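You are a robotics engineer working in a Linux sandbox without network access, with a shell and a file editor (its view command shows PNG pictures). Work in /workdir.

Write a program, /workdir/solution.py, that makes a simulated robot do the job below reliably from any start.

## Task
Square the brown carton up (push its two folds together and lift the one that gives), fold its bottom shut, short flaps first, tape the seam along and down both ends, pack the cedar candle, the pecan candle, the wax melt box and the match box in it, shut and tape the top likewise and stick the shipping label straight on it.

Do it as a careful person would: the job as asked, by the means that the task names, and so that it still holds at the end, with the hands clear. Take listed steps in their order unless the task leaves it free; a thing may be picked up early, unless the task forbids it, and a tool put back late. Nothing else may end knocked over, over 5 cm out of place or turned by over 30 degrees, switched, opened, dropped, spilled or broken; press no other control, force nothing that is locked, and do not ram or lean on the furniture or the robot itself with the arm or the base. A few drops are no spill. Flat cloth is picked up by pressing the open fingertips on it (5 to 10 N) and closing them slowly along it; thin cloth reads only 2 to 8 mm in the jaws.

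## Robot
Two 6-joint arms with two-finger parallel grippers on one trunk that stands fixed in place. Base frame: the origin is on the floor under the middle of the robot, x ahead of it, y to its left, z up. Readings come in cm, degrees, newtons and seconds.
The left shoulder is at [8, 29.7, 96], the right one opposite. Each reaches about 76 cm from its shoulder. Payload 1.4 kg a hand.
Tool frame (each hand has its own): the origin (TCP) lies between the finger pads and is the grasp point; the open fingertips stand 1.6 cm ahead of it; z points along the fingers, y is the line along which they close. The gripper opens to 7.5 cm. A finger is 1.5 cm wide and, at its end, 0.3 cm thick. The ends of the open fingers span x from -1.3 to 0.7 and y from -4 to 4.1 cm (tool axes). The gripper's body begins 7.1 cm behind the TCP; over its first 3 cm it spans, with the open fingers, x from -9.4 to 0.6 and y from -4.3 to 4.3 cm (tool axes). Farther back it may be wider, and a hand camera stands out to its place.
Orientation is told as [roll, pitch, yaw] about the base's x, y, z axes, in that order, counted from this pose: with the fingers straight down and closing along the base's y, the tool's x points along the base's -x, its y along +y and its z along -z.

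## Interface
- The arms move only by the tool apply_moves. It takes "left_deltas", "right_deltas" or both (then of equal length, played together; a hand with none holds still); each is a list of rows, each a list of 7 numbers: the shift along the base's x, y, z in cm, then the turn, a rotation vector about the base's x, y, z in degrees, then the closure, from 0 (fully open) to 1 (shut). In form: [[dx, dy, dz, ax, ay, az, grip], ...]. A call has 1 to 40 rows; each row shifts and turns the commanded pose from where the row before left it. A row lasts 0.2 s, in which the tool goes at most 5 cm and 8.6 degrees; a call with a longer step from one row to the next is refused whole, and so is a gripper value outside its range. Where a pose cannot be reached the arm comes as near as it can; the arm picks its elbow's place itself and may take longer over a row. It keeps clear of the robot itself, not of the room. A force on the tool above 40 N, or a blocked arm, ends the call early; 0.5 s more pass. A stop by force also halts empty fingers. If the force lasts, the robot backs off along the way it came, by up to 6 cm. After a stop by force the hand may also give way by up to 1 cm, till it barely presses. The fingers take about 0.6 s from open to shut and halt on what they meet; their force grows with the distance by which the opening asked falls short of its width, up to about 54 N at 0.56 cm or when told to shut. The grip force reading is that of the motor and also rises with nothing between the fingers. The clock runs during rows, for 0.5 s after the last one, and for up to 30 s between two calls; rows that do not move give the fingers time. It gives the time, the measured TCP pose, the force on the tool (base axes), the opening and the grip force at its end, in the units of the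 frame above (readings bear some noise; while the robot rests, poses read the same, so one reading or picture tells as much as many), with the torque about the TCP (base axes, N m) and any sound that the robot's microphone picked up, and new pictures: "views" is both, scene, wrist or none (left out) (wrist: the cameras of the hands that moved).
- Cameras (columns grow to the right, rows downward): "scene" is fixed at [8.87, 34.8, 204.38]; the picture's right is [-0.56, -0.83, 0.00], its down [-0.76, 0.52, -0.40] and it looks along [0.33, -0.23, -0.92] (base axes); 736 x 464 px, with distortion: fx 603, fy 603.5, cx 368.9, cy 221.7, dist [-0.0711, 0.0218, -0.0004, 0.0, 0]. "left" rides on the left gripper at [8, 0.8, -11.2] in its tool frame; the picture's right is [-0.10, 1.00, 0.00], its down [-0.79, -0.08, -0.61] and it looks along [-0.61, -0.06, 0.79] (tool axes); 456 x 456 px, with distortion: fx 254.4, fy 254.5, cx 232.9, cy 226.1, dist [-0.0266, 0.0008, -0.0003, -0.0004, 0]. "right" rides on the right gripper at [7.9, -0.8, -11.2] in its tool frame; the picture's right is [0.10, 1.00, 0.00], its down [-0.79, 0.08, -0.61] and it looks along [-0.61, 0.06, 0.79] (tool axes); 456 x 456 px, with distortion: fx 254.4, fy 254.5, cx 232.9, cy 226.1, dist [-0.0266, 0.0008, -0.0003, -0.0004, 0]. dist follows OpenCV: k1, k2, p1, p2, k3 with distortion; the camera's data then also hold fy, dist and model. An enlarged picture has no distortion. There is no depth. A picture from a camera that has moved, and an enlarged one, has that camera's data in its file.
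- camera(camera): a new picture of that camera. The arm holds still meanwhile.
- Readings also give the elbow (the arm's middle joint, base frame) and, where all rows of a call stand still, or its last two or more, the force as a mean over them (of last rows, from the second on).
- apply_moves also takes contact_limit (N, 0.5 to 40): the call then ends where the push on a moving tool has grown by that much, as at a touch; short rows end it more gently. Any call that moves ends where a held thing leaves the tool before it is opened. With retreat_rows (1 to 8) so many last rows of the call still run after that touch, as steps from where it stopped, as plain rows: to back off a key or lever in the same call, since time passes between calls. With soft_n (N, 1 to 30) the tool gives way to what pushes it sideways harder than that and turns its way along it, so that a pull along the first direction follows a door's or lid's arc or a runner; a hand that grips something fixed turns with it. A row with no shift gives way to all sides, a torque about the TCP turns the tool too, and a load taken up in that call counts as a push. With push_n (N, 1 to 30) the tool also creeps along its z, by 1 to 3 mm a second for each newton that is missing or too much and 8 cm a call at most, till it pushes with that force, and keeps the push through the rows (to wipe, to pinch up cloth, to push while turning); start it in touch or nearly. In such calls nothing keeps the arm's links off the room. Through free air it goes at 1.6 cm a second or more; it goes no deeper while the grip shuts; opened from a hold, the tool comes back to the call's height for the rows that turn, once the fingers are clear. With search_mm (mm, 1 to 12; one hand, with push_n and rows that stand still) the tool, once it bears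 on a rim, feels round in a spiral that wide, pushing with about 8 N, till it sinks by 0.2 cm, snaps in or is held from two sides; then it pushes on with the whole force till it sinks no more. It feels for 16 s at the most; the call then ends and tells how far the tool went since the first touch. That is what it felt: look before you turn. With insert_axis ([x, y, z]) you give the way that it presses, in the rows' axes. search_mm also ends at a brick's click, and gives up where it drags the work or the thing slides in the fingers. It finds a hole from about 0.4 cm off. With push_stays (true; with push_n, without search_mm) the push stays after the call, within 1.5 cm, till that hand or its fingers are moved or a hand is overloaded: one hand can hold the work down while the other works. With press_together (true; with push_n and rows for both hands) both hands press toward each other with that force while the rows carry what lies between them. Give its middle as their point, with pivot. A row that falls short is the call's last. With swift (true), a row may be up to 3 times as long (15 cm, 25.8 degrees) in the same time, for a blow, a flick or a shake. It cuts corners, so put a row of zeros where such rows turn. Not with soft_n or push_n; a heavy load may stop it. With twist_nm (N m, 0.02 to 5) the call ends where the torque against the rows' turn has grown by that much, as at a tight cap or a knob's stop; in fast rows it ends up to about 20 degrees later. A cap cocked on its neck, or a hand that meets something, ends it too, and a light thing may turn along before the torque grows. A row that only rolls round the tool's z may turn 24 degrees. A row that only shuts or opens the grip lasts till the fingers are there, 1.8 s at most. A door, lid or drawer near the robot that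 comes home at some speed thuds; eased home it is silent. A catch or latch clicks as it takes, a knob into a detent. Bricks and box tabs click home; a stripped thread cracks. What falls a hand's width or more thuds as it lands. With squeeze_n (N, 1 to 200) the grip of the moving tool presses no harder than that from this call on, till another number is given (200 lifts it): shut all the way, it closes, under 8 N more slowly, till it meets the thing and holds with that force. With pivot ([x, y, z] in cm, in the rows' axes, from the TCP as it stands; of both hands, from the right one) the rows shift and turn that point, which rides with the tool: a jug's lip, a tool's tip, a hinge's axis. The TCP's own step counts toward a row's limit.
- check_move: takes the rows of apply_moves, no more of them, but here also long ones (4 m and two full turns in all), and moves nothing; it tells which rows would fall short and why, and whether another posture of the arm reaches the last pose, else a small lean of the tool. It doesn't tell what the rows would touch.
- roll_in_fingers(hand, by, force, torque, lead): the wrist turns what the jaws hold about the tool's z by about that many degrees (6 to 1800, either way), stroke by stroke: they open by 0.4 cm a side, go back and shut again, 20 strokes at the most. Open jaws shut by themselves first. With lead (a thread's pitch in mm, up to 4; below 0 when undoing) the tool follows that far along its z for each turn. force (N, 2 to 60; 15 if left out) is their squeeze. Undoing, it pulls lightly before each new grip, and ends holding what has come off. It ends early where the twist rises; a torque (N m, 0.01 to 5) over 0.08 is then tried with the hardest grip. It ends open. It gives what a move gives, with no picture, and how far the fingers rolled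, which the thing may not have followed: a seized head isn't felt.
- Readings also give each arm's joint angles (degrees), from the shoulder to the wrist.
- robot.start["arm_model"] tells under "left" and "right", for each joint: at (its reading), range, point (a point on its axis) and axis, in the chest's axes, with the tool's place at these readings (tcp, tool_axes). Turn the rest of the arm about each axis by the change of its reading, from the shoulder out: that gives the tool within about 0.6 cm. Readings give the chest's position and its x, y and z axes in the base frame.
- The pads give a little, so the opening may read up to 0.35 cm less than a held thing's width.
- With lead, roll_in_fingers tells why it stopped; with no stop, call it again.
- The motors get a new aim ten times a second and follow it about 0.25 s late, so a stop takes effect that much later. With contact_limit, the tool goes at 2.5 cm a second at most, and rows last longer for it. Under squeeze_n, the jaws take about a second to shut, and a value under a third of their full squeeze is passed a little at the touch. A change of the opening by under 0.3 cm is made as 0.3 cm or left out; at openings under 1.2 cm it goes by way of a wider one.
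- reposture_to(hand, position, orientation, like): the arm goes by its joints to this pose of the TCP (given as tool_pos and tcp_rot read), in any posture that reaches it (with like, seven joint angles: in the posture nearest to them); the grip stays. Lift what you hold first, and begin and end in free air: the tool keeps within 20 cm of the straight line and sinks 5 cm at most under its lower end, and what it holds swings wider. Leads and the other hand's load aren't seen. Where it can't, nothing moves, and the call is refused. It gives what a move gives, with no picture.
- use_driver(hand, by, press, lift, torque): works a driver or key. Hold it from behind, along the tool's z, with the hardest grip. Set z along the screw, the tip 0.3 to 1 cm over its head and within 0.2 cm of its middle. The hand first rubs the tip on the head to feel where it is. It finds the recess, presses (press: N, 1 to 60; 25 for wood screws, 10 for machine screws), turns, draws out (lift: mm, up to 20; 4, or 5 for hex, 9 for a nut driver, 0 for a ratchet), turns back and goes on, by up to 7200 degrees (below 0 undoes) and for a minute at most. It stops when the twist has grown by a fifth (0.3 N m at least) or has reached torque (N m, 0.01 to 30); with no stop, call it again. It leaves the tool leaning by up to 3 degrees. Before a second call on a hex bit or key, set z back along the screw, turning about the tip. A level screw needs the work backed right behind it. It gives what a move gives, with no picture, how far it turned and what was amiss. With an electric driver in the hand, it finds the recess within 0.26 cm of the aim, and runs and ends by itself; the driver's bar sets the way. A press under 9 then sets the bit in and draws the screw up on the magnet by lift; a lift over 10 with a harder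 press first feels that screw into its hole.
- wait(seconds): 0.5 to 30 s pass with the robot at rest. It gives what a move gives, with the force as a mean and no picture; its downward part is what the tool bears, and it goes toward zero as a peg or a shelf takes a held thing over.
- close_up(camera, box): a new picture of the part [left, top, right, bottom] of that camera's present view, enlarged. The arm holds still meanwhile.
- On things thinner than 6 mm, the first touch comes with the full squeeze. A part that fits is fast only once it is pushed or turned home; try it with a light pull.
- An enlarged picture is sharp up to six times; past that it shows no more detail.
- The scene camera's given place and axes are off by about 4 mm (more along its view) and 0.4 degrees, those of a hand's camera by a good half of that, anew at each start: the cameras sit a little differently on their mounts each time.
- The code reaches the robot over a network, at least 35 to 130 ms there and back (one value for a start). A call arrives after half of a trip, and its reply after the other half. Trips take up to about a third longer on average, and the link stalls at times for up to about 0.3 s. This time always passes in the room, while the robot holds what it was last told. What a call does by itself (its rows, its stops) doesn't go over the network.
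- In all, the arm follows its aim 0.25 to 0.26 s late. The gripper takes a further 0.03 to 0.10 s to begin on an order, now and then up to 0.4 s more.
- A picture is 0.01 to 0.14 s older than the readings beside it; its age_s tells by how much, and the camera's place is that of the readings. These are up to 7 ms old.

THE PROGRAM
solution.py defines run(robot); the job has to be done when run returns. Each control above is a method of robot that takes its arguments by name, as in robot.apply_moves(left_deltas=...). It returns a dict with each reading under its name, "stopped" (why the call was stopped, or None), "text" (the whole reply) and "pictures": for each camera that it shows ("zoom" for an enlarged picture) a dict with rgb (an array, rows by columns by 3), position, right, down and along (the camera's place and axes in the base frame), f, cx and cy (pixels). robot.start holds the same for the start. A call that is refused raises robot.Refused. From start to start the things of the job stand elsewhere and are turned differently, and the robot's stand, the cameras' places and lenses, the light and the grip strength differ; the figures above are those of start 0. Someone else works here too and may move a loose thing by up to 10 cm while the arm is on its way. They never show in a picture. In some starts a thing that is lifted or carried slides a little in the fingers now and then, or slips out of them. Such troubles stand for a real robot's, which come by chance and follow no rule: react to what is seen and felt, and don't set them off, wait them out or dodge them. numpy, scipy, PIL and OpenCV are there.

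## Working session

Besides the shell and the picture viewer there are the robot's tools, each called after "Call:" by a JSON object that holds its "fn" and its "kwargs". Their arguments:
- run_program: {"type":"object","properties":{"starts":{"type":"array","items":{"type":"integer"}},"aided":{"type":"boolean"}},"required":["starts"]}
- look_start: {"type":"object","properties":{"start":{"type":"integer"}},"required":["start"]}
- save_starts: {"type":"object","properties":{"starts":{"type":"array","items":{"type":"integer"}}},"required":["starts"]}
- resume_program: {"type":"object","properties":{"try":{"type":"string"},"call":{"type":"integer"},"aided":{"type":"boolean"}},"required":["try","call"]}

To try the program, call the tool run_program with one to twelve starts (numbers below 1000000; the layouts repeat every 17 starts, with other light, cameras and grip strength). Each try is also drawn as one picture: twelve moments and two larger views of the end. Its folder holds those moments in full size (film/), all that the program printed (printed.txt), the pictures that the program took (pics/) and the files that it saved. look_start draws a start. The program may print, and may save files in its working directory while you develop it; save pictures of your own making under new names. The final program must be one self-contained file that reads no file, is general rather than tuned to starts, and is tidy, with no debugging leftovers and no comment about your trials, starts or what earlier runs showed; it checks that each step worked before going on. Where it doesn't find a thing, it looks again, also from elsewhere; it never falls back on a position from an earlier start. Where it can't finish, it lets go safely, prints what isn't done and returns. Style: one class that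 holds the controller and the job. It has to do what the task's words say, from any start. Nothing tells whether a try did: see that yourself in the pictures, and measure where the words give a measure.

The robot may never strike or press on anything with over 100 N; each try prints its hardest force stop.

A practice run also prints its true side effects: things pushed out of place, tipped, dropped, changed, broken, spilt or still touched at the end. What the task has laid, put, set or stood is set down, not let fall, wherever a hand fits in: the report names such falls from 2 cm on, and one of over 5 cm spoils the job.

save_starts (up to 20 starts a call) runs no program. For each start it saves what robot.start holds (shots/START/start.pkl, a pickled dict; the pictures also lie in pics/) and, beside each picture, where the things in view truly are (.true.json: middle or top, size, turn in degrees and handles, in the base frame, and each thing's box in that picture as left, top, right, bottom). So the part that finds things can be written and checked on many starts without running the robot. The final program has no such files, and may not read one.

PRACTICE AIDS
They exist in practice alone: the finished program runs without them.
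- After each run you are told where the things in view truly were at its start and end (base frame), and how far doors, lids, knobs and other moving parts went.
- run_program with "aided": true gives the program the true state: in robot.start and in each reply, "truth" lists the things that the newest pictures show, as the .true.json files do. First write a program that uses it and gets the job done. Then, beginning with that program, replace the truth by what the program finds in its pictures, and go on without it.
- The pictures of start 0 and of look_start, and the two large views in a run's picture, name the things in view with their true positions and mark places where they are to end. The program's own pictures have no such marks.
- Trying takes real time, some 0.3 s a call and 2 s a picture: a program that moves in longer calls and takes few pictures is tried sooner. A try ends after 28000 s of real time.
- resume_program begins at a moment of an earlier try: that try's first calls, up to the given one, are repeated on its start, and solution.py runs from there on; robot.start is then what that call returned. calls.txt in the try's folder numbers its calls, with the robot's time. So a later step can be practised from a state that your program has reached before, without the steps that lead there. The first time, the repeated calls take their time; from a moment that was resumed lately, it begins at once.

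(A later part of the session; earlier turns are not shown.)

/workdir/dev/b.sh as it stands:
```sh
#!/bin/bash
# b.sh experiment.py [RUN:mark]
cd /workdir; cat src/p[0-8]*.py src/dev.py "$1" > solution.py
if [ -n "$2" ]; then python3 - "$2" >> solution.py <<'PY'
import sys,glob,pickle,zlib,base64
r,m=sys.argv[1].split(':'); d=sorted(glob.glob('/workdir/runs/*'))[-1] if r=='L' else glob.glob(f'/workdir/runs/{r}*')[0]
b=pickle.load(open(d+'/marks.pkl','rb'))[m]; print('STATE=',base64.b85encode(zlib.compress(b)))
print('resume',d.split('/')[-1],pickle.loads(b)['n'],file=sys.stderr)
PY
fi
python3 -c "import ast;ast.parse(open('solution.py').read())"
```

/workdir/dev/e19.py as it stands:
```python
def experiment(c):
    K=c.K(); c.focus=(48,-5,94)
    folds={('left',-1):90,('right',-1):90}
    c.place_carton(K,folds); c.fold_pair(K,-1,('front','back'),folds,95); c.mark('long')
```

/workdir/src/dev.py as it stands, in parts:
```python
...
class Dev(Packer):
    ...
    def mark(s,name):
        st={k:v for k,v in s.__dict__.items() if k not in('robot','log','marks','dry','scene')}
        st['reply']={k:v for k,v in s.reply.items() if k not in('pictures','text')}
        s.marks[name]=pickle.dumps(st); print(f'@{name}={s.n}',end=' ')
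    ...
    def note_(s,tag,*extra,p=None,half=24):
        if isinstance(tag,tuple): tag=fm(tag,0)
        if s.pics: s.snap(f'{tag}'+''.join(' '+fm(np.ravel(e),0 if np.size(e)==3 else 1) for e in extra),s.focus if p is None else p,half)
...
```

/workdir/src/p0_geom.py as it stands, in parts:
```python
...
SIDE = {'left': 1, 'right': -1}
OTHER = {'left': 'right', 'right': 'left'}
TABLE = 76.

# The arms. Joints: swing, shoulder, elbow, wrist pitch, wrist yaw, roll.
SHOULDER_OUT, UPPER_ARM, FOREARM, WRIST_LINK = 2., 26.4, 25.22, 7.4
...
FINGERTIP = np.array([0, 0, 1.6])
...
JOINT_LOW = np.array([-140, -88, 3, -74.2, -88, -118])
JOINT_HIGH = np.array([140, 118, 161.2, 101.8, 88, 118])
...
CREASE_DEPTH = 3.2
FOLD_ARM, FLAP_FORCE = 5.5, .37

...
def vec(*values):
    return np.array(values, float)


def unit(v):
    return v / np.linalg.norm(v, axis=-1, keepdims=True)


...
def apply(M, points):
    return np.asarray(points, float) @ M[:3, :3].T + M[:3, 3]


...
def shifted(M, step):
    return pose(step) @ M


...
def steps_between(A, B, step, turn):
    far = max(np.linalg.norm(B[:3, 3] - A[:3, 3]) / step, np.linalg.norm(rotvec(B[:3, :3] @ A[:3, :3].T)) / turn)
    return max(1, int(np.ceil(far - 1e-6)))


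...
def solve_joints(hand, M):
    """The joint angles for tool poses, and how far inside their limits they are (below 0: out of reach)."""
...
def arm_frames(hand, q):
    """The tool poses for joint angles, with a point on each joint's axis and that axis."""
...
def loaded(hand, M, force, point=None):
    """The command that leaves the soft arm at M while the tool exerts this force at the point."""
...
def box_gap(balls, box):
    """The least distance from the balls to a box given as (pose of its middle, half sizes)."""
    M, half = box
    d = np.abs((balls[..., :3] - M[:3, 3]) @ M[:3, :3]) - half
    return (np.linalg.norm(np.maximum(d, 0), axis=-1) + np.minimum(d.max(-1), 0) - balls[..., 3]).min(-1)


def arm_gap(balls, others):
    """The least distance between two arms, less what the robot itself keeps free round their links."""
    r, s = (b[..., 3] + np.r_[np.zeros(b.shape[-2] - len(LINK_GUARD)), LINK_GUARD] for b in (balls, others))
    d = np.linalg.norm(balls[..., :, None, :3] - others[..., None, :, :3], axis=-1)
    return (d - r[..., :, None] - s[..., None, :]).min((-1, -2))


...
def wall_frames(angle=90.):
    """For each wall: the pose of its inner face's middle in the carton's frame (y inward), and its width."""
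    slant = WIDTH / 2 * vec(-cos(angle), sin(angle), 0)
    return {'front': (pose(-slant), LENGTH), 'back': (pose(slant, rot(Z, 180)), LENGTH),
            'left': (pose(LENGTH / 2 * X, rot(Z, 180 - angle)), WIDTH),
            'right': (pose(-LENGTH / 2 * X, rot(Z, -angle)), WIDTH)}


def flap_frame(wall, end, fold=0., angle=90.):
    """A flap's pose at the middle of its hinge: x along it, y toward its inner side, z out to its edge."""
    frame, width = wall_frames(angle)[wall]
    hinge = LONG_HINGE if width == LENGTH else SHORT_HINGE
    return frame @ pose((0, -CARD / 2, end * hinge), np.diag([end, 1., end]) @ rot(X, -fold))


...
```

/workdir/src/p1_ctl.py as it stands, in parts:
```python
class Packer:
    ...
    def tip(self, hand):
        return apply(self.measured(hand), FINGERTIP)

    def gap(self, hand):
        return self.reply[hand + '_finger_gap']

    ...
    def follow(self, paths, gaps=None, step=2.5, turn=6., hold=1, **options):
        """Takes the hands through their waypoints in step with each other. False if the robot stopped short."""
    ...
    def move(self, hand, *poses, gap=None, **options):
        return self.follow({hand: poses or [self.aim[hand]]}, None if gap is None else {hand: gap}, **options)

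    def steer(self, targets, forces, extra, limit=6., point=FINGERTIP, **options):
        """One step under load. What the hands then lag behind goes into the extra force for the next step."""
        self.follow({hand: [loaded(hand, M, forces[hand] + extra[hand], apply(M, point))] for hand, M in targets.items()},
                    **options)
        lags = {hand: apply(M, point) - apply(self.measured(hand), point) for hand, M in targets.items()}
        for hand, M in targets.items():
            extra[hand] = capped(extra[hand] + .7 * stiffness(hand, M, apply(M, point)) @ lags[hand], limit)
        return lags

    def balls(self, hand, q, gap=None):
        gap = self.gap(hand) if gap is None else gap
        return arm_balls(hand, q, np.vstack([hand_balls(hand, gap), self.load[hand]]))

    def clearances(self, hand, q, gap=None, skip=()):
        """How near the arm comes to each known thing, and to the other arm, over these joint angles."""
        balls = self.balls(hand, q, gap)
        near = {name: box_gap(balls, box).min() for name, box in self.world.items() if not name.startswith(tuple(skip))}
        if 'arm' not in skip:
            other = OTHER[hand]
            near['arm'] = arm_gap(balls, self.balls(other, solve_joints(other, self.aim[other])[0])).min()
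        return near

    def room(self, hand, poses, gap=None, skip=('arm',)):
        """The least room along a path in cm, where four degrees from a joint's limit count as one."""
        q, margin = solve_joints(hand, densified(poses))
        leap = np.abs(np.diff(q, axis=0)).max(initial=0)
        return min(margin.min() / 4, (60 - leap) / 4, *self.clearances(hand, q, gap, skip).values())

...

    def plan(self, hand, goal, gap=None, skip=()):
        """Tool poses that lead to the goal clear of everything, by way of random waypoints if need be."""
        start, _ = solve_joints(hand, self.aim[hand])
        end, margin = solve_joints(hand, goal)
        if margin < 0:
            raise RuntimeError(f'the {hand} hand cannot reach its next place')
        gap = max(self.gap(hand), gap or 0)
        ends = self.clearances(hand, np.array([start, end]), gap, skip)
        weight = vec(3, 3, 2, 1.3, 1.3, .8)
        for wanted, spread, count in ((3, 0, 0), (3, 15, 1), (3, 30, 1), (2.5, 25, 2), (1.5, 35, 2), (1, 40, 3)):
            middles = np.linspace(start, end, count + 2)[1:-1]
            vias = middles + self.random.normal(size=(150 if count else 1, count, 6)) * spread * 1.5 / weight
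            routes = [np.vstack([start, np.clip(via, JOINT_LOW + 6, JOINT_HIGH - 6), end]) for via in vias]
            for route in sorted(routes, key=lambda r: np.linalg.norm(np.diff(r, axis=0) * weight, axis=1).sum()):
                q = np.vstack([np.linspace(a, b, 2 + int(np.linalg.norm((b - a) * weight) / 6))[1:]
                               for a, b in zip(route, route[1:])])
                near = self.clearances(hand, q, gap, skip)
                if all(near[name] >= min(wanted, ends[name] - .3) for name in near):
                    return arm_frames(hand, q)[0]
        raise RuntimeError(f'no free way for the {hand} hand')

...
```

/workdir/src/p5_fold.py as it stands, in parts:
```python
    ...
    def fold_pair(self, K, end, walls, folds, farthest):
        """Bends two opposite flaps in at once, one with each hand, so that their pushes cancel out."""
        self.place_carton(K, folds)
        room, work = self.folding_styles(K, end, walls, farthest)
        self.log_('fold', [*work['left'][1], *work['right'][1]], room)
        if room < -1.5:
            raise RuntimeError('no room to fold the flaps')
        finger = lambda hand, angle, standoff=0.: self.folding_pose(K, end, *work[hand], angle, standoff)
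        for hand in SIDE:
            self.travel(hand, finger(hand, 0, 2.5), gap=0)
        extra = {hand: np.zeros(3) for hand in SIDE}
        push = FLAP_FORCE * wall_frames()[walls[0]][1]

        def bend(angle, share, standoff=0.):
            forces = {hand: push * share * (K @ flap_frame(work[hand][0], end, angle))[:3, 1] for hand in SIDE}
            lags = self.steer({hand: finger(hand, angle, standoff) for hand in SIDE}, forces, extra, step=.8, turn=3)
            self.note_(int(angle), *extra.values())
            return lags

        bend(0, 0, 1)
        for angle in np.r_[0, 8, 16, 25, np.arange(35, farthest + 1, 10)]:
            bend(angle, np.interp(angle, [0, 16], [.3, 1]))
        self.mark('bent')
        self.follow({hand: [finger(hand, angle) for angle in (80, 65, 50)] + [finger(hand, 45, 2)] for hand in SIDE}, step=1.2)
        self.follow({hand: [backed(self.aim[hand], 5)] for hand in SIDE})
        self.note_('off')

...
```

```bash
cd /workdir; python3 - <<'E'
s=open('src/p1_ctl.py').read()
a=s.index("    def clearances(self"); b=s.index("    def room(self")
s=s[:a]+'''    def clearances(self, hand, q, gap=None, skip=()):
        """For each of these joint angles: how near the arm comes to each known thing, and to the other arm."""
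        balls = self.balls(hand, q, gap)
        near = [box_gap(balls, box) for name, box in self.world.items() if not name.startswith(tuple(skip))]
        if 'arm' not in skip:
            other = OTHER[hand]
            near.append(arm_gap(balls, self.balls(other, solve_joints(other, self.aim[other])[0])))
        return np.stack(near, -1)

'''+s[b:]
s=s.replace("*self.clearances(hand, q, gap, skip).values())","self.clearances(hand, q, gap, skip).min())")
a=s.index("    def plan(self"); 
s=s[:a]+'''    def way_out(self, hand, M, gap, skip=()):
        """The pose in free air to which a short straight way leads from M, away from all that is near."""
        ways = np.array([*(unit(vec(*v)) for v in itertools.product((-1, 0, 1), (-1, 0, 1), (0, 1)) if any(v)), -M[:3, 2]])
        lengths = np.array([0, .7, 1.5, 2.5, 4, 6, 8.5])
        poses = np.array([[shifted(M, way * length) for length in lengths] for way in ways])
        q, margin = solve_joints(hand, poses)
        near = np.minimum(self.clearances(hand, q, gap, skip), FREE_AIR)
        loss = (np.minimum(near[:, :1], 1.5) - near).clip(0).max(-1) + (min(3, margin[0, 0]) - margin).clip(0)
        score = near.min(-1) - 3 * np.maximum.accumulate(loss, axis=1) - .06 * lengths
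        return poses[np.unravel_index(score.argmax(), score.shape)]

    def plan(self, hand, first, last, gap, skip):
        """Tool poses that lead from the first to the last clear of everything, by way of random waypoints if need be."""
        start, end = solve_joints(hand, np.array([first, last]))[0]
        ends = self.clearances(hand, np.array([start, end]), gap, skip)
        weight = vec(3, 3, 2, 1.3, 1.3, .8)
        for wanted, spread, count in ((3, 0, 0), (3, 15, 1), (3, 30, 1), (2.5, 25, 2), (1.5, 35, 2), (1, 40, 3)):
            middles = np.linspace(start, end, count + 2)[1:-1]
            vias = middles + self.random.normal(size=(120 if count else 1, count, 6)) * spread * 1.5 / weight
            routes = [np.vstack([start, np.clip(via, JOINT_LOW + 6, JOINT_HIGH - 6), end]) for via in vias]
            for route in sorted(routes, key=lambda r: np.linalg.norm(np.diff(r, axis=0) * weight, axis=1).sum()):
                q = np.vstack([np.linspace(a, b, 2 + int(np.linalg.norm((b - a) * weight) / 6))[1:]
                               for a, b in zip(route, route[1:])])
                gone = np.linalg.norm((q[:, None] - (start, end)) * weight, axis=-1)
                least = np.minimum(wanted, (ends - .3 + .02 * gone[..., None]).min(1))
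                if all((self.clearances(hand, q[part], gap, skip) >= least[part]).all()
                       for part in (slice(2, None, 5), slice(None))):
                    return list(arm_frames(hand, q)[0])
        raise RuntimeError(f'no free way for the {hand} hand')

    def travel(self, hand, goal, gap=None, skip=()):
        """Takes the hand out into free air, through it, and in to the goal."""
        if solve_joints(hand, goal)[1] < 0:
            raise RuntimeError(f'the {hand} hand cannot reach its next place')
        widest = max(self.gap(hand), gap or 0)
        for _ in range(3):
            first, last = self.way_out(hand, self.aim[hand], self.gap(hand), skip), self.way_out(hand, goal, widest, skip)
            way, kept = self.plan(hand, first, last, widest, skip), [first]
            for here, after in zip(way, way[1:]):
                if steps_between(kept[-1], after, 4, 8) > 1:
                    kept.append(here)
            if ((np.allclose(first, self.aim[hand]) or self.move(hand, first, step=1.5, hold=0))
                    and self.move(hand, *kept[1:], last, gap=gap, step=4, turn=8)
                    and (np.allclose(last, goal) or self.move(hand, goal, step=1.5))):
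                return
        raise RuntimeError(f'the {hand} hand is held up on its way')
'''
open('src/p1_ctl.py','w').write(s)
s=open('src/p0_geom.py').read()
s=s.replace("TABLE = 76.\n","TABLE = 76.\nFREE_AIR = 3.\n")
open('src/p0_geom.py','w').write(s)
E
dev/b.sh dev/e19.py 040:creased && time python3 dev/dry.py 5 -v | cut -c1-420 | grep -v '^#'
```

```text
<fold: [0 45 30 15 90 0 -25 15 30 90] 0.8> #115 0 [0 0 0] [0 0 0] |l [35.9 -2.1 99.0] F[1 0 1] |r [55.1 -2.8 99.0] F[-3 -2 -2] lb=91 rb=94 w=87 K[44.7 -2.4 88.4] x88
@bent=137 #140 off |l [36.3 -0.8 102.6] F[1 0 1] |r [48.6 -5.1 103.4] F[-3 -2 -2] lb=91 rb=94 w=87 K[44.7 -2.4 88.4] x88
@long=140 109:arms=0.5 | 116:r:carton back -1=-0.3 l:carton front -1=-0.3 | 118:l:carton front -1=-0.5 r:carton back -1=-0.3 | 120:l:carton front -1=-0.2 | 122:l:carton front -1=-0.7 | 124:l:carton front -1=-0.6 | 126:l:carton front -1=-0.7 | 128:l:carton front -1=-0.5 | 130:l:carton front -1=-0.8 | 132:l:carton front -1=-1.2 | 134:l:carton front -1=-1.1 | 136:l:carton front -1=-1.1 r:carton back -1=0.2 | 138:l:cartoresume 040_start5 107

real	0m5.667s
user	0m5.339s
sys	0m0.122s
```

Call:
{"fn": "resume_program", "kwargs": {"try": "040_start5", "call": 107, "aided": true}}

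```text
start 5: the program ran to its end; ended at 221 s after 33 calls; force stops 0; side effects: none; picture: runs/042_start5/film.png
truly, at the start (base frame, cm): brown carton middle [46.2, 3.0, 76.2], turned -92.0 degrees; cedar candle middle [62.0, 29.4, 78.3], turned -91.0 degrees; brown carton inside top [41.7, 3.2, 83.6], turned -92.0 degrees; pecan candle middle [54.0, 20.6, 78.3], turned -91.0 degrees; wax melt box middle [62.0, 20.4, 77.8], turned -91.0 degrees; match box middle [54.0, 29.7, 77.5], turned -91.0 degrees; shipping label middle [49.3, -35.9, 83.5], turned -118.0 degrees; brown carton back bottom flap middle [36.8, -11.1, 77.1], turned to 0.0 degrees (shut 90.0, open 0.0); brown carton back wall middle [45.6, -11.5, 77.1], turned to 178.0 degrees (shut 90.0, open 0.0); brown carton front bottom flap middle [37.5, 3.4, 76.2], turned to 0.0 degrees (shut 90.0, open 0.0); brown carton left bottom flap middle [38.0, 6.6, 76.8], turned to 0.0 degrees (shut 90.0, open 0.0); brown carton left wall middle [46.3, 6.3, 76.8], turned to 2.0 degrees (shut 90.0, open 0.0); brown carton back top flap middle [54.3, -11.8, 77.1], turned to 0.0 degrees (shut 90.0, open 0.0); brown carton front top flap middle [55.0, 2.6, 76.2], turned to 0.0 degrees (shut 90.0, open 0.0); brown carton left top flap middle [54.7, 5.9, 76.8], turned to 0.0 degrees (shut 90.0, open 0.0); teal t-shirt middle [49.1, 63.9, 79.1], its own corners (two of the hem, then the upper outer ends) [[45.9, 62.8, 76.9], [48.5, 62.2, 76.1], [54.9, 55.3, 76.1], [46.4, 73.9, 76.2]], the middle of its top edge [53.4, 65.6, 76.2], 21% lying open
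truly, at the end (base frame, cm): brown carton middle [42.6, -1.6, 88.4], turned -98.0 degrees; cedar candle middle [62.0, 29.4, 78.3], turned -91.0 degrees; brown carton inside top [49.9, -2.7, 92.9], turned -98.0 degrees; pecan candle middle [54.0, 20.6, 78.3], turned -91.0 degrees; wax melt box middle [62.0, 20.4, 77.8], turned -91.0 degrees; match box middle [54.0, 29.7, 77.5], turned -91.0 degrees; shipping label middle [49.3, -35.9, 83.5], turned -118.0 degrees; brown carton front bottom flap middle [42.8, -1.7, 97.1], turned to 3.9 degrees (shut 90.0, open 0.0); brown carton back bottom flap middle [56.0, -4.2, 96.9], turned to 20.1 degrees (shut 90.0, open 0.0); brown carton right bottom flap middle [49.1, -10.0, 92.9], turned to 92.1 degrees (shut 90.0, open 0.0); brown carton left bottom flap middle [50.7, 3.9, 93.0], turned to 91.4 degrees (shut 90.0, open 0.0); brown carton back wall middle [57.2, -4.4, 88.4], turned to 92.7 degrees (shut 90.0, open 0.0); brown carton left wall middle [51.4, 7.6, 88.4], turned to 87.3 degrees (shut 90.0, open 0.0); brown carton front top flap middle [42.5, -1.6, 79.6], turned to -1.4 degrees (shut 90.0, open 0.0); brown carton back top flap middle [57.1, -4.4, 79.6], turned to 1.5 degrees (shut 90.0, open 0.0); brown carton left top flap middle [51.4, 7.6, 80.0], turned to -0.0 degrees (shut 90.0, open 0.0)
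truly, parts that move: brown carton back bottom flap turns from 90 (shut) to 0 (open) degrees: 0 at the start, -0.9 to 35 on the way, 20.1 at the end; brown carton back wall turns from 90 (shut) to 0 (open) degrees: 178 at the start, 92.7 to 178 on the way, 92.7 at the end; brown carton front bottom flap turns from 90 (shut) to 0 (open) degrees: 0 at the start, 0 to 17.9 on the way, 3.9 at the end; brown carton left bottom flap turns from 90 (shut) to 0 (open) degrees: 0 at the start, 0 to 91.4 on the way, 91.4 at the end; brown carton left wall turns from 90 (shut) to 0 (open) degrees: 2 at the start, 2 to 87.3 on the way, 87.3 at the end; brown carton back top flap turns from 90 (shut) to 0 (open) degrees: 0 at the start, 0 to 1.7 on the way, 1.5 at the end; brown carton front top flap turns from 90 (shut) to 0 (open) degrees: 0 at the start, -1.7 to 0.8 on the way, -1.4 at the end; brown carton left top flap turns from 90 (shut) to 0 (open) degrees: 0 at the start, 0 to 0 on the way, -0 at the end
<fold: [0 45 30 15 90 0 -25 15 30 90] 0.8> #115 0 [2 -1 -1] [-2 0 2] |l [35.5 -1.7 99.1] F[-1 2 0] |r [55.7 -3.0 98.0] F[4 1 0] lb=91 rb=94 w=87 K[44.7 -2.4 88.4] x88
#117 0 [1 -1 -1] [-1 0 2] |l [37.3 -2.0 99.3] F[-2 2 -1] |r [53.8 -2.8 98.6] F[5 1 2] bb=2 fb=2 lb=91 rb=92 w=87 K[44.7 -2.5 88.4] x88
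#119 8 [0 -1 -1] [-1 0 3] |l [38.0 -2.0 99.3] F[-5 3 0] |r [52.3 -2.8 98.5] F[7 1 1] bb=12 fb=9 lb=91 rb=92 w=87 K[44.6 -2.5 88.4] x87
#121 16 [0 -1 -1] [0 0 4] |l [38.8 -2.1 99.2] F[-7 2 1] |r [51.0 -2.9 97.9] F[8 0 1] bb=24 fb=15 lb=91 rb=92 w=87 K[44.8 -2.6 88.4] x87
#123 25 [0 -1 -1] [-1 -1 5] |l [38.9 -2.3 98.3] F[-7 0 1] |r [50.1 -3.1 97.5] F[10 1 3] bb=32 fb=18 lb=91 rb=92 w=87 K[44.9 -2.7 88.4] x86
#125 35 [2 -1 0] [-1 0 6] |l [38.7 -2.3 96.7] F[-9 3 2] |r [49.9 -3.2 97.6] F[10 1 -1] bb=35 fb=16 ft=-2 lb=91 rb=92 w=87 K[45.3 -2.8 88.4] x86
#127 45 [0 -1 2] [2 0 5] |l [41.4 -1.6 96.6] F[-2 2 0] |r [45.8 -2.6 96.8] F[2 1 0] bb=20 fb=5 lb=91 rb=92 w=87 K[48.7 -2.9 88.4] x82
#129 55 [-2 -1 4] [3 0 5] |l [41.7 -1.9 95.9] F[-1 2 0] |r [46.0 -2.6 96.2] F[0 0 1] bb=20 fb=5 lb=91 rb=92 w=87 K[49.1 -3.1 88.4] x83
#131 65 [-2 -1 5] [3 0 5] |l [41.5 -2.1 95.0] F[-1 2 -1] |r [47.1 -2.9 95.6] F[-3 -2 -1] bb=20 fb=5 lb=91 rb=92 w=87 K[49.1 -3.1 88.4] x83
#133 75 [-1 -1 6] [2 0 6] |l [41.6 -2.2 94.5] F[-2 1 -1] |r [47.4 -2.9 94.9] F[-3 -1 -1] bb=20 fb=5 lb=91 rb=92 w=87 K[49.2 -3.1 88.4] x83
#135 85 [1 -1 6] [1 0 6] |l [41.7 -2.2 93.8] F[-2 2 0] |r [47.5 -2.8 94.1] F[-4 -1 -2] bb=20 bt=2 fb=5 lb=91 rb=92 w=87 K[49.3 -3.1 88.4] x83
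#137 95 [2 -1 6] [-1 0 6] |l [41.8 -2.3 92.7] F[-2 1 0] |r [47.8 -2.7 93.2] F[-2 -2 -1] bb=20 bt=2 fb=5 lb=91 rb=92 w=87 K[49.5 -3.1 88.4] x83
@bent=137 #140 off |l [36.3 -0.9 102.0] F[1 0 0] |r [49.2 -5.0 102.2] F[1 0 -1] bb=20 fb=4 lb=91 rb=92 w=87 K[49.9 -3.0 88.4] x82
@long=140
```

```bash
cd /workdir; python3 - <<'E'
s=open('src/p1_ctl.py').read()
a=s.index("    def steer(self"); b=s.index("    def balls(self")
s=s[:a]+s[b:]
open('src/p1_ctl.py','w').write(s)
s=open('src/p5_fold.py').read()
a=s.index("        extra = {hand: np.zeros(3) for hand in SIDE}"); b=s.index("        self.mark('bent')")
s=s[:a]+'''        self.follow({hand: [finger(hand, 0, 1)] for hand in SIDE}, step=1)
        offset = {hand: self.lag(hand) for hand in SIDE}
        self.follow({hand: [shifted(finger(hand, 0, .5), offset[hand])] for hand in SIDE}, step=1)
        usual = FLAP_FORCE * wall_frames()[walls[0]][1]
        extra, slid = dict.fromkeys(SIDE, 0.), dict.fromkeys(SIDE, 0.)
        for angle in np.r_[0, 10, 20, np.arange(30, farthest, 12), farthest]:
            flaps = {hand: K @ flap_frame(work[hand][0], end, angle) for hand in SIDE}
            places = {hand: shifted(finger(hand, angle), slid[hand] * flaps[hand][:3, 2]) for hand in SIDE}
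            push = usual * np.interp(angle, [0, 15], [.25, 1])
            self.follow({hand: [loaded(hand, shifted(places[hand], .5 * offset[hand]),
                                       (push + extra[hand]) * flaps[hand][:3, :3] @ (0, 1, -.25))] for hand in SIDE},
                        step=.8, turn=3)
            for hand in SIDE:
                lag = (apply(places[hand], FINGERTIP) - self.tip(hand)) @ flaps[hand][:3, :3]
                extra[hand] = np.clip(extra[hand] + 2 * lag[1], -push, 6)
                slid[hand] = np.clip(slid[hand] - .7 * lag[2], -1, .3)
            self.note_(int(angle), list(extra.values()), list(slid.values()))
'''+s[b:]
open('src/p5_fold.py','w').write(s)
E
sed -i 's/FOLD_ARM, FLAP_FORCE = 5.5, .37/FOLD_ARM, FLAP_FORCE = 5.5, .42/' src/p0_geom.py
dev/b.sh dev/e19.py 040:creased && time python3 dev/dry.py 5 -v | cut -c1-120 | grep -v '^#'
```

```text
<fold: [0 45 30 15 90 0 -25 15 30 90] 0.8> #117 0 [-1.2 -2.2] [0.2 -0.7] |l [37.5 -2.0 99.2] F[1 0 1] |r [52.5 -2.7 98.0
@bent=135 #138 off |l [36.3 -0.8 102.6] F[1 0 1] |r [48.6 -5.1 103.4] F[-3 -2 -2] lb=91 rb=94 w=87 K[44.7 -2.4 88.4] x88
@long=138 109:arms=0.5 | 114:r:carton back -1=0.4 | 115:l:carton front -1=-0.4 r:carton back -1=-0.3 | 118:l:carton fronresume 040_start5 107

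real	0m5.707s
user	0m5.494s
sys	0m0.127s
```

Call:
{"fn": "resume_program", "kwargs": {"try": "040_start5", "call": 107, "aided": true}}

```text
start 5: the program ran to its end; ended at 222 s after 31 calls; force stops 0; side effects: none; picture: runs/043_start5/film.png
truly, at the start (base frame, cm): brown carton middle [46.2, 3.0, 76.2], turned -92.0 degrees; cedar candle middle [62.0, 29.4, 78.3], turned -91.0 degrees; brown carton inside top [41.7, 3.2, 83.6], turned -92.0 degrees; pecan candle middle [54.0, 20.6, 78.3], turned -91.0 degrees; wax melt box middle [62.0, 20.4, 77.8], turned -91.0 degrees; match box middle [54.0, 29.7, 77.5], turned -91.0 degrees; shipping label middle [49.3, -35.9, 83.5], turned -118.0 degrees; brown carton back bottom flap middle [36.8, -11.1, 77.1], turned to 0.0 degrees (shut 90.0, open 0.0); brown carton back wall middle [45.6, -11.5, 77.1], turned to 178.0 degrees (shut 90.0, open 0.0); brown carton front bottom flap middle [37.5, 3.4, 76.2], turned to 0.0 degrees (shut 90.0, open 0.0); brown carton left bottom flap middle [38.0, 6.6, 76.8], turned to 0.0 degrees (shut 90.0, open 0.0); brown carton left wall middle [46.3, 6.3, 76.8], turned to 2.0 degrees (shut 90.0, open 0.0); brown carton back top flap middle [54.3, -11.8, 77.1], turned to 0.0 degrees (shut 90.0, open 0.0); brown carton front top flap middle [55.0, 2.6, 76.2], turned to 0.0 degrees (shut 90.0, open 0.0); brown carton left top flap middle [54.7, 5.9, 76.8], turned to 0.0 degrees (shut 90.0, open 0.0); teal t-shirt middle [49.1, 63.9, 79.1], its own corners (two of the hem, then the upper outer ends) [[45.9, 62.8, 76.9], [48.5, 62.2, 76.1], [54.9, 55.3, 76.1], [46.4, 73.9, 76.2]], the middle of its top edge [53.4, 65.6, 76.2], 21% lying open
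truly, at the end (base frame, cm): brown carton middle [40.6, -1.7, 88.4], turned -95.0 degrees; cedar candle middle [62.0, 29.4, 78.3], turned -91.0 degrees; brown carton inside top [47.9, -2.4, 92.9], turned -95.0 degrees; pecan candle middle [54.0, 20.6, 78.3], turned -91.0 degrees; wax melt box middle [62.0, 20.4, 77.8], turned -91.0 degrees; match box middle [54.0, 29.7, 77.5], turned -91.0 degrees; shipping label middle [49.3, -35.9, 83.5], turned -118.0 degrees; brown carton front bottom flap middle [40.8, -1.7, 97.1], turned to 4.0 degrees (shut 90.0, open 0.0); brown carton back bottom flap middle [52.6, -3.5, 96.0], turned to 45.9 degrees (shut 90.0, open 0.0); brown carton right bottom flap middle [47.4, -9.7, 92.9], turned to 92.1 degrees (shut 90.0, open 0.0); brown carton left bottom flap middle [48.4, 4.3, 93.0], turned to 91.4 degrees (shut 90.0, open 0.0); brown carton back wall middle [55.3, -3.7, 88.4], turned to 92.7 degrees (shut 90.0, open 0.0); brown carton right wall middle [47.0, -13.3, 88.4], turned to 87.3 degrees (shut 90.0, open 0.0); brown carton left wall middle [48.9, 7.9, 88.4], turned to 87.3 degrees (shut 90.0, open 0.0); brown carton front top flap middle [40.5, -1.7, 79.6], turned to -1.2 degrees (shut 90.0, open 0.0); brown carton back top flap middle [55.2, -3.7, 79.6], turned to 1.6 degrees (shut 90.0, open 0.0)
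truly, parts that move: brown carton back bottom flap turns from 90 (shut) to 0 (open) degrees: 0 at the start, -0.9 to 88.9 on the way, 45.9 at the end; brown carton back wall turns from 90 (shut) to 0 (open) degrees: 178 at the start, 92.5 to 178 on the way, 92.7 at the end; brown carton front bottom flap turns from 90 (shut) to 0 (open) degrees: 0 at the start, 0 to 15.1 on the way, 4 at the end; brown carton left bottom flap turns from 90 (shut) to 0 (open) degrees: 0 at the start, 0 to 91.4 on the way, 91.4 at the end; brown carton left wall turns from 90 (shut) to 0 (open) degrees: 2 at the start, 2 to 87.5 on the way, 87.3 at the end; brown carton back top flap turns from 90 (shut) to 0 (open) degrees: 0 at the start, 0 to 7.4 on the way, 1.6 at the end; brown carton front top flap turns from 90 (shut) to 0 (open) degrees: 0 at the start, -1.5 to 0.8 on the way, -1.2 at the end; brown carton left top flap turns from 90 (shut) to 0 (open) degrees: 0 at the start, 0 to 0 on the way, -0 at the end
<fold: [0 45 30 15 90 0 -25 15 30 90] 0.8> #117 0 [-0.6 -0.9] [0.1 -0.2] |l [37.2 -2.0 99.2] F[-2 2 0] |r [53.7 -2.8 98.8] F[4 2 3] bb=2 lb=91 rb=94 w=87 K[44.7 -2.4 88.4] x88
#119 10 [-1.0 -2.2] [0.1 -0.4] |l [38.1 -2.0 99.1] F[-5 2 1] |r [52.1 -2.7 98.5] F[7 1 4] bb=13 fb=9 lb=91 rb=94 w=87 K[44.7 -2.4 88.4] x88
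#121 20 [-1.2 -4.9] [0.2 -0.8] |l [39.0 -2.0 98.9] F[-8 2 2] |r [50.5 -2.7 97.8] F[7 0 4] bb=29 bt=3 fb=15 lb=91 rb=92 w=87 K[45.0 -2.5 88.4] x88
#123 30 [-1.9 -4.4] [-1.0 -1.0] |l [39.2 -1.7 96.9] F[-5 1 2] |r [51.0 -3.1 97.5] F[8 2 2] bb=33 bt=2 fb=11 lb=91 rb=92 w=87 K[46.0 -2.6 88.4] x84
#125 42 [-2.4 -2.8] [-1.0 -1.0] |l [38.7 -1.7 95.2] F[-4 0 2] |r [50.6 -3.3 97.4] F[2 -1 0] bb=36 fb=8 lb=91 rb=92 w=87 K[46.0 -2.8 88.4] x83
#127 54 [-2.4 -0.2] [-1.0 -1.0] |l [38.8 -1.7 95.1] F[-7 2 6] |r [50.4 -3.4 97.1] F[3 0 4] bb=39 bt=3 fb=8 lb=91 rb=92 w=87 K[46.1 -2.8 88.4] x83
#129 66 [-5.9 -0.6] [-1.0 -1.0] |l [38.6 -1.6 92.6] F[-4 1 2] |r [48.9 -3.2 95.4] F[0 -2 4] bb=64 bt=3 fb=4 lb=91 rb=92 w=87 K[46.1 -2.8 88.4] x83
#131 78 [-8.8 -0.6] [-1.0 -1.0] |l [39.1 -1.7 92.6] F[-5 1 -1] |r [49.1 -3.2 94.7] F[-1 -1 4] bb=74 bt=6 fb=4 lb=91 rb=92 w=88 K[46.6 -2.9 88.4] x83
#133 90 [-8.8 -0.9] [-1.0 -1.0] |l [40.1 -1.9 93.0] F[-4 2 0] |r [49.9 -3.3 93.8] F[-2 -1 3] bb=85 bt=7 fb=4 lb=91 rb=92 w=87 K[47.4 -3.0 88.6] x84/0.00 z[0.03 0.00 -1.00]
#135 95 [-8.8 -1.5] [-1.0 -1.0] |l [40.4 -2.0 92.8] F[-4 2 0] |r [50.2 -3.3 93.5] F[-3 -3 2] bb=89 bt=6 fb=4 lb=91 rb=92 w=87 K[47.9 -2.9 88.5] x84
@bent=135 #138 off |l [36.3 -1.0 102.1] F[1 -1 0] |r [49.1 -5.0 102.3] F[1 0 -1] bb=46 fb=4 lb=91 rb=92 w=87 K[47.9 -2.7 88.4] x85
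@long=138
```

```bash
cd /workdir; python3 - <<'E'
s=open('src/p5_fold.py').read()
a=s.index("        usual = FLAP_FORCE * wall"); b=s.index("        self.mark('bent')")
s=s[:a]+'''        usual = FLAP_FORCE * wall_frames()[walls[0]][1]

        def bend(hand, stay, weight):
            """One hand folds its flap, never far ahead of it, while the other bears against the push."""
            other, angle, extra, slid, start = OTHER[hand], 0., 0., 0., None
            for _ in range(24):
                flap = (K @ flap_frame(work[hand][0], end, angle))[:3, :3]
                moved = np.zeros(3) if start is None else (self.tip(other) - start) * (1, 1, 0) * (weight > 0)
                place = shifted(finger(hand, angle), slid * flap[:, 2] + moved)
                force = (usual * np.interp(angle, [0, 15], [.25, 1]) + extra) * flap @ (0, 1, -.1)
                self.follow({hand: [loaded(hand, shifted(place, .5 * offset[hand]), force)],
                             other: [loaded(other, stay, -force * (1, 1, 0) - weight * Z)]}, step=.8, turn=3)
                start = self.tip(other) if start is None else start
                lag = (apply(place, FINGERTIP) - self.tip(hand)) @ flap
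                extra, slid = np.clip(extra + 2 * lag[1], -usual / 2, 7), np.clip(slid - .5 * lag[2], -.8, .3)
                self.note_(int(angle), [extra, slid, lag[1], lag[2]])
                if angle >= farthest:
                    return place
                if lag[1] < .7:
                    angle = min(farthest, angle + 12)
            raise RuntimeError('a flap does not fold')

        first, second = sorted(SIDE, key=lambda hand: work[hand][1][1])
        folded = bend(first, shifted(finger(second, 0), offset[second] - 1.5 * Z), 0)
        self.follow({second: [shifted(finger(second, 0, .7), offset[second])], first: [loaded(first, folded, -13 * Z)]}, step=.8)
        bend(second, folded, 13)
'''+s[b:]
open('src/p5_fold.py','w').write(s)
E
sed -i 's/FOLD_ARM, FLAP_FORCE = 5.5, .42/FOLD_ARM, FLAP_FORCE = 5.5, .36/' src/p0_geom.py
dev/b.sh dev/e19.py 040:creased && time python3 dev/dry.py 5 -v | cut -c1-120 | grep -v '^#'
```

```text
<fold: [0 45 30 15 90 0 -25 15 30 90] 0.8> #117 0 [-2.5 -0.3 -1.3 0.7] |l [37.6 -2.1 98.0] F[1 0 1] |r [52.9 -2.6 98.3] 
@bent=152 #155 off |l [36.3 -0.8 102.6] F[1 0 1] |r [48.6 -5.1 103.4] F[-3 -2 -2] lb=91 rb=94 w=87 K[44.7 -2.4 88.4] x88
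@long=155 109:arms=0.5 | 114:r:carton back -1=0.4 | 115:l:carton front -1=-0.4 r:carton back -1=-0.5 | 118:l:carton fronresume 040_start5 107

real	0m5.597s
user	0m5.515s
sys	0m0.114s
```

Call:
{"fn": "resume_program", "kwargs": {"try": "040_start5", "call": 107, "aided": true}}

```text
start 5: the program ran to its end; ended at 236 s after 50 calls; force stops 0; side effects: none; picture: runs/044_start5/film.png
truly, at the start (base frame, cm): brown carton middle [46.2, 3.0, 76.2], turned -92.0 degrees; cedar candle middle [62.0, 29.4, 78.3], turned -91.0 degrees; brown carton inside top [41.7, 3.2, 83.6], turned -92.0 degrees; pecan candle middle [54.0, 20.6, 78.3], turned -91.0 degrees; wax melt box middle [62.0, 20.4, 77.8], turned -91.0 degrees; match box middle [54.0, 29.7, 77.5], turned -91.0 degrees; shipping label middle [49.3, -35.9, 83.5], turned -118.0 degrees; brown carton back bottom flap middle [36.8, -11.1, 77.1], turned to 0.0 degrees (shut 90.0, open 0.0); brown carton back wall middle [45.6, -11.5, 77.1], turned to 178.0 degrees (shut 90.0, open 0.0); brown carton front bottom flap middle [37.5, 3.4, 76.2], turned to 0.0 degrees (shut 90.0, open 0.0); brown carton left bottom flap middle [38.0, 6.6, 76.8], turned to 0.0 degrees (shut 90.0, open 0.0); brown carton left wall middle [46.3, 6.3, 76.8], turned to 2.0 degrees (shut 90.0, open 0.0); brown carton back top flap middle [54.3, -11.8, 77.1], turned to 0.0 degrees (shut 90.0, open 0.0); brown carton front top flap middle [55.0, 2.6, 76.2], turned to 0.0 degrees (shut 90.0, open 0.0); brown carton left top flap middle [54.7, 5.9, 76.8], turned to 0.0 degrees (shut 90.0, open 0.0); teal t-shirt middle [49.1, 63.9, 79.1], its own corners (two of the hem, then the upper outer ends) [[45.9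, 62.8, 76.9], [48.5, 62.2, 76.1], [54.9, 55.3, 76.1], [46.4, 73.9, 76.2]], the middle of its top edge [53.4, 65.6, 76.2], 21% lying open
truly, at the end (base frame, cm): brown carton middle [42.8, -2.3, 88.4], turned -97.0 degrees; cedar candle middle [62.0, 29.4, 78.3], turned -91.0 degrees; brown carton inside top [50.2, -3.2, 92.8], turned -97.0 degrees; pecan candle middle [54.0, 20.6, 78.3], turned -91.0 degrees; wax melt box middle [62.0, 20.4, 77.8], turned -91.0 degrees; match box middle [54.0, 29.7, 77.5], turned -91.0 degrees; shipping label middle [49.3, -35.9, 83.5], turned -118.0 degrees; brown carton front bottom flap middle [43.0, -2.3, 97.2], turned to 2.4 degrees (shut 90.0, open 0.0); brown carton back bottom flap middle [54.6, -4.4, 95.6], turned to 53.1 degrees (shut 90.0, open 0.0); brown carton right bottom flap middle [49.5, -10.5, 92.9], turned to 92.2 degrees (shut 90.0, open 0.0); brown carton left bottom flap middle [50.9, 3.5, 93.0], turned to 91.4 degrees (shut 90.0, open 0.0); brown carton right wall middle [48.9, -14.1, 88.4], turned to 87.3 degrees (shut 90.0, open 0.0); brown carton back wall middle [57.5, -4.7, 88.4], turned to 92.7 degrees (shut 90.0, open 0.0); brown carton left wall middle [51.5, 7.1, 88.4], turned to 87.3 degrees (shut 90.0, open 0.0); brown carton front top flap middle [42.7, -2.3, 79.6], turned to -1.3 degrees (shut 90.0, open 0.0); brown carton back top flap middle [57.0, -4.7, 79.6], turned to 7.5 degrees (shut 90.0, open 0.0)
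truly, parts that move: brown carton back bottom flap turns from 90 (shut) to 0 (open) degrees: 0 at the start, -0.9 to 90.4 on the way, 53.1 at the end; brown carton back wall turns from 90 (shut) to 0 (open) degrees: 178 at the start, 92.6 to 178 on the way, 92.7 at the end; brown carton front bottom flap turns from 90 (shut) to 0 (open) degrees: 0 at the start, 0 to 14.9 on the way, 2.4 at the end; brown carton left bottom flap turns from 90 (shut) to 0 (open) degrees: 0 at the start, 0 to 91.4 on the way, 91.4 at the end; brown carton left wall turns from 90 (shut) to 0 (open) degrees: 2 at the start, 2 to 87.4 on the way, 87.3 at the end; brown carton back top flap turns from 90 (shut) to 0 (open) degrees: 0 at the start, 0 to 19.1 on the way, 7.5 at the end; brown carton front top flap turns from 90 (shut) to 0 (open) degrees: 0 at the start, -5.3 to 1.4 on the way, -1.3 at the end; brown carton left top flap turns from 90 (shut) to 0 (open) degrees: 0 at the start, 0 to 0 on the way, -0 at the end
 2 4] bb=26 fb=7 lb=91 rb=92 w=87 K[44.7 -2.5 88.4] x88
#123 36 [-2.2 -0.7 0.4 0.3] |l [37.8 -2.7 98.6] F[-3 0 1] |r [50.3 -2.8 97.9] F[7 0 4] bb=29 fb=7 lb=91 rb=92 w=87 K[44.7 -2.5 88.4] x88
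#125 48 [-1.2 -0.7 0.5 0.1] |l [37.7 -2.7 98.6] F[-3 -3 3] |r [49.4 -2.9 97.5] F[1 -2 1] bb=34 fb=8 lb=91 rb=92 w=87 K[44.6 -2.6 88.4] x87
#127 60 [1.4 -0.8 1.3 0.3] |l [37.7 -2.7 98.6] F[-2 -1 2] |r [49.2 -2.9 97.4] F[-1 -2 5] bb=35 fb=8 lb=91 rb=92 w=87 K[44.6 -2.6 88.4] x87
#129 60 [1.4 -0.6 0.0 -0.3] |l [37.7 -2.7 98.6] F[-2 0 1] |r [48.1 -2.9 96.6] F[2 0 6] bb=49 fb=8 lb=91 rb=92 w=87 K[44.6 -2.6 88.4] x87
#131 72 [-0.8 -0.5 -1.1 -0.3] |l [37.6 -2.7 98.4] F[-2 0 3] |r [47.1 -2.9 94.6] F[0 -1 3] bb=76 fb=6 lb=91 rb=92 w=87 K[44.7 -2.6 88.4] x87
#133 84 [-1.0 -0.5 -0.1 0.0] |l [37.2 -2.6 97.9] F[0 0 0] |r [47.2 -2.9 94.4] F[0 0 5] bb=79 fb=2 lb=91 rb=92 w=87 K[44.7 -2.6 88.4] x87
#135 95 [-1.1 -0.6 0.0 0.2] |l [36.9 -2.6 97.6] F[1 -1 0] |r [47.2 -2.9 93.6] F[-4 -1 3] bb=90 bt=2 lb=91 rb=92 w=87 K[44.8 -2.6 88.4] x87
#138 0 [-0.3 -0.3 -0.1 0.6] |l [37.0 -2.2 98.4] F[0 -1 -1] |r [47.0 -2.9 93.3] F[-3 -2 12] bb=90 bt=2 lb=91 rb=92 w=87 K[44.9 -2.6 88.4] x87
#140 12 [-0.6 -0.4 -0.2 0.2] |l [38.1 -2.0 98.4] F[-6 2 1] |r [46.6 -2.9 93.3] F[2 -1 11] bb=90 bt=2 fb=9 lb=91 rb=92 w=87 K[44.8 -2.6 88.4] x87
#142 24 [-0.3 -0.4 0.2 0.1] |l [38.5 -2.0 98.3] F[-7 2 4] |r [46.6 -2.9 93.3] F[4 0 11] bb=90 bt=2 fb=14 lb=91 rb=92 w=87 K[44.8 -2.6 88.4] x87
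#144 36 [-0.5 -0.8 -0.1 1.6] |l [38.8 -2.1 96.4] F[-8 0 3] |r [47.3 -2.9 93.2] F[4 0 11] bb=90 bt=7 fb=14 ft=-2 lb=91 rb=92 w=87 K[45.5 -2.7 88.4] x87
#146 48 [0.2 -0.8 0.4 1.6] |l [39.5 -2.2 96.1] F[-9 2 6] |r [48.1 -2.9 93.1] F[5 -1 10] bb=90 bt=12 fb=15 ft=-5 lb=91 rb=92 w=87 K[46.2 -2.7 88.3] x87
#148 60 [-1.6 -0.8 -0.9 3.7] |l [39.6 -1.9 93.6] F[-8 2 4] |r [48.8 -3.0 93.0] F[4 0 10] bb=90 bt=17 fb=5 ft=-4 lb=91 rb=92 w=87 K[46.9 -2.7 88.2] x87
#150 72 [-3.0 -0.8 -0.7 3.9] |l [40.0 -1.9 93.5] F[-11 3 7] |r [49.2 -3.0 92.9] F[1 0 9] bb=90 bt=19 fb=5 ft=-4 lb=91 rb=92 w=87 K[47.3 -2.7 88.2] x87
#152 84 [-3.8 -0.8 -0.6 3.5] |l [40.7 -2.2 93.5] F[-11 4 8] |r [50.0 -3.1 92.9] F[0 -1 7] bb=90 bt=19 fb=5 ft=-4 lb=91 rb=92 w=87 K[48.1 -2.9 88.2] x88
#154 95 [-3.8 -0.8 -0.5 3.4] |l [41.6 -2.6 93.5] F[-9 2 8] |r [50.9 -3.3 92.8] F[3 0 10] bb=90 bt=19 fb=5 ft=-5 lb=91 rb=92 w=87 K[49.0 -3.2 88.2] x89
@bent=154 #157 off |l [36.5 -0.8 101.9] F[1 0 0] |r [49.2 -4.9 102.3] F[0 0 0] bb=53 fb=2 lb=91 rb=92 w=87 K[50.2 -3.5 88.4] x83
@long=157
```

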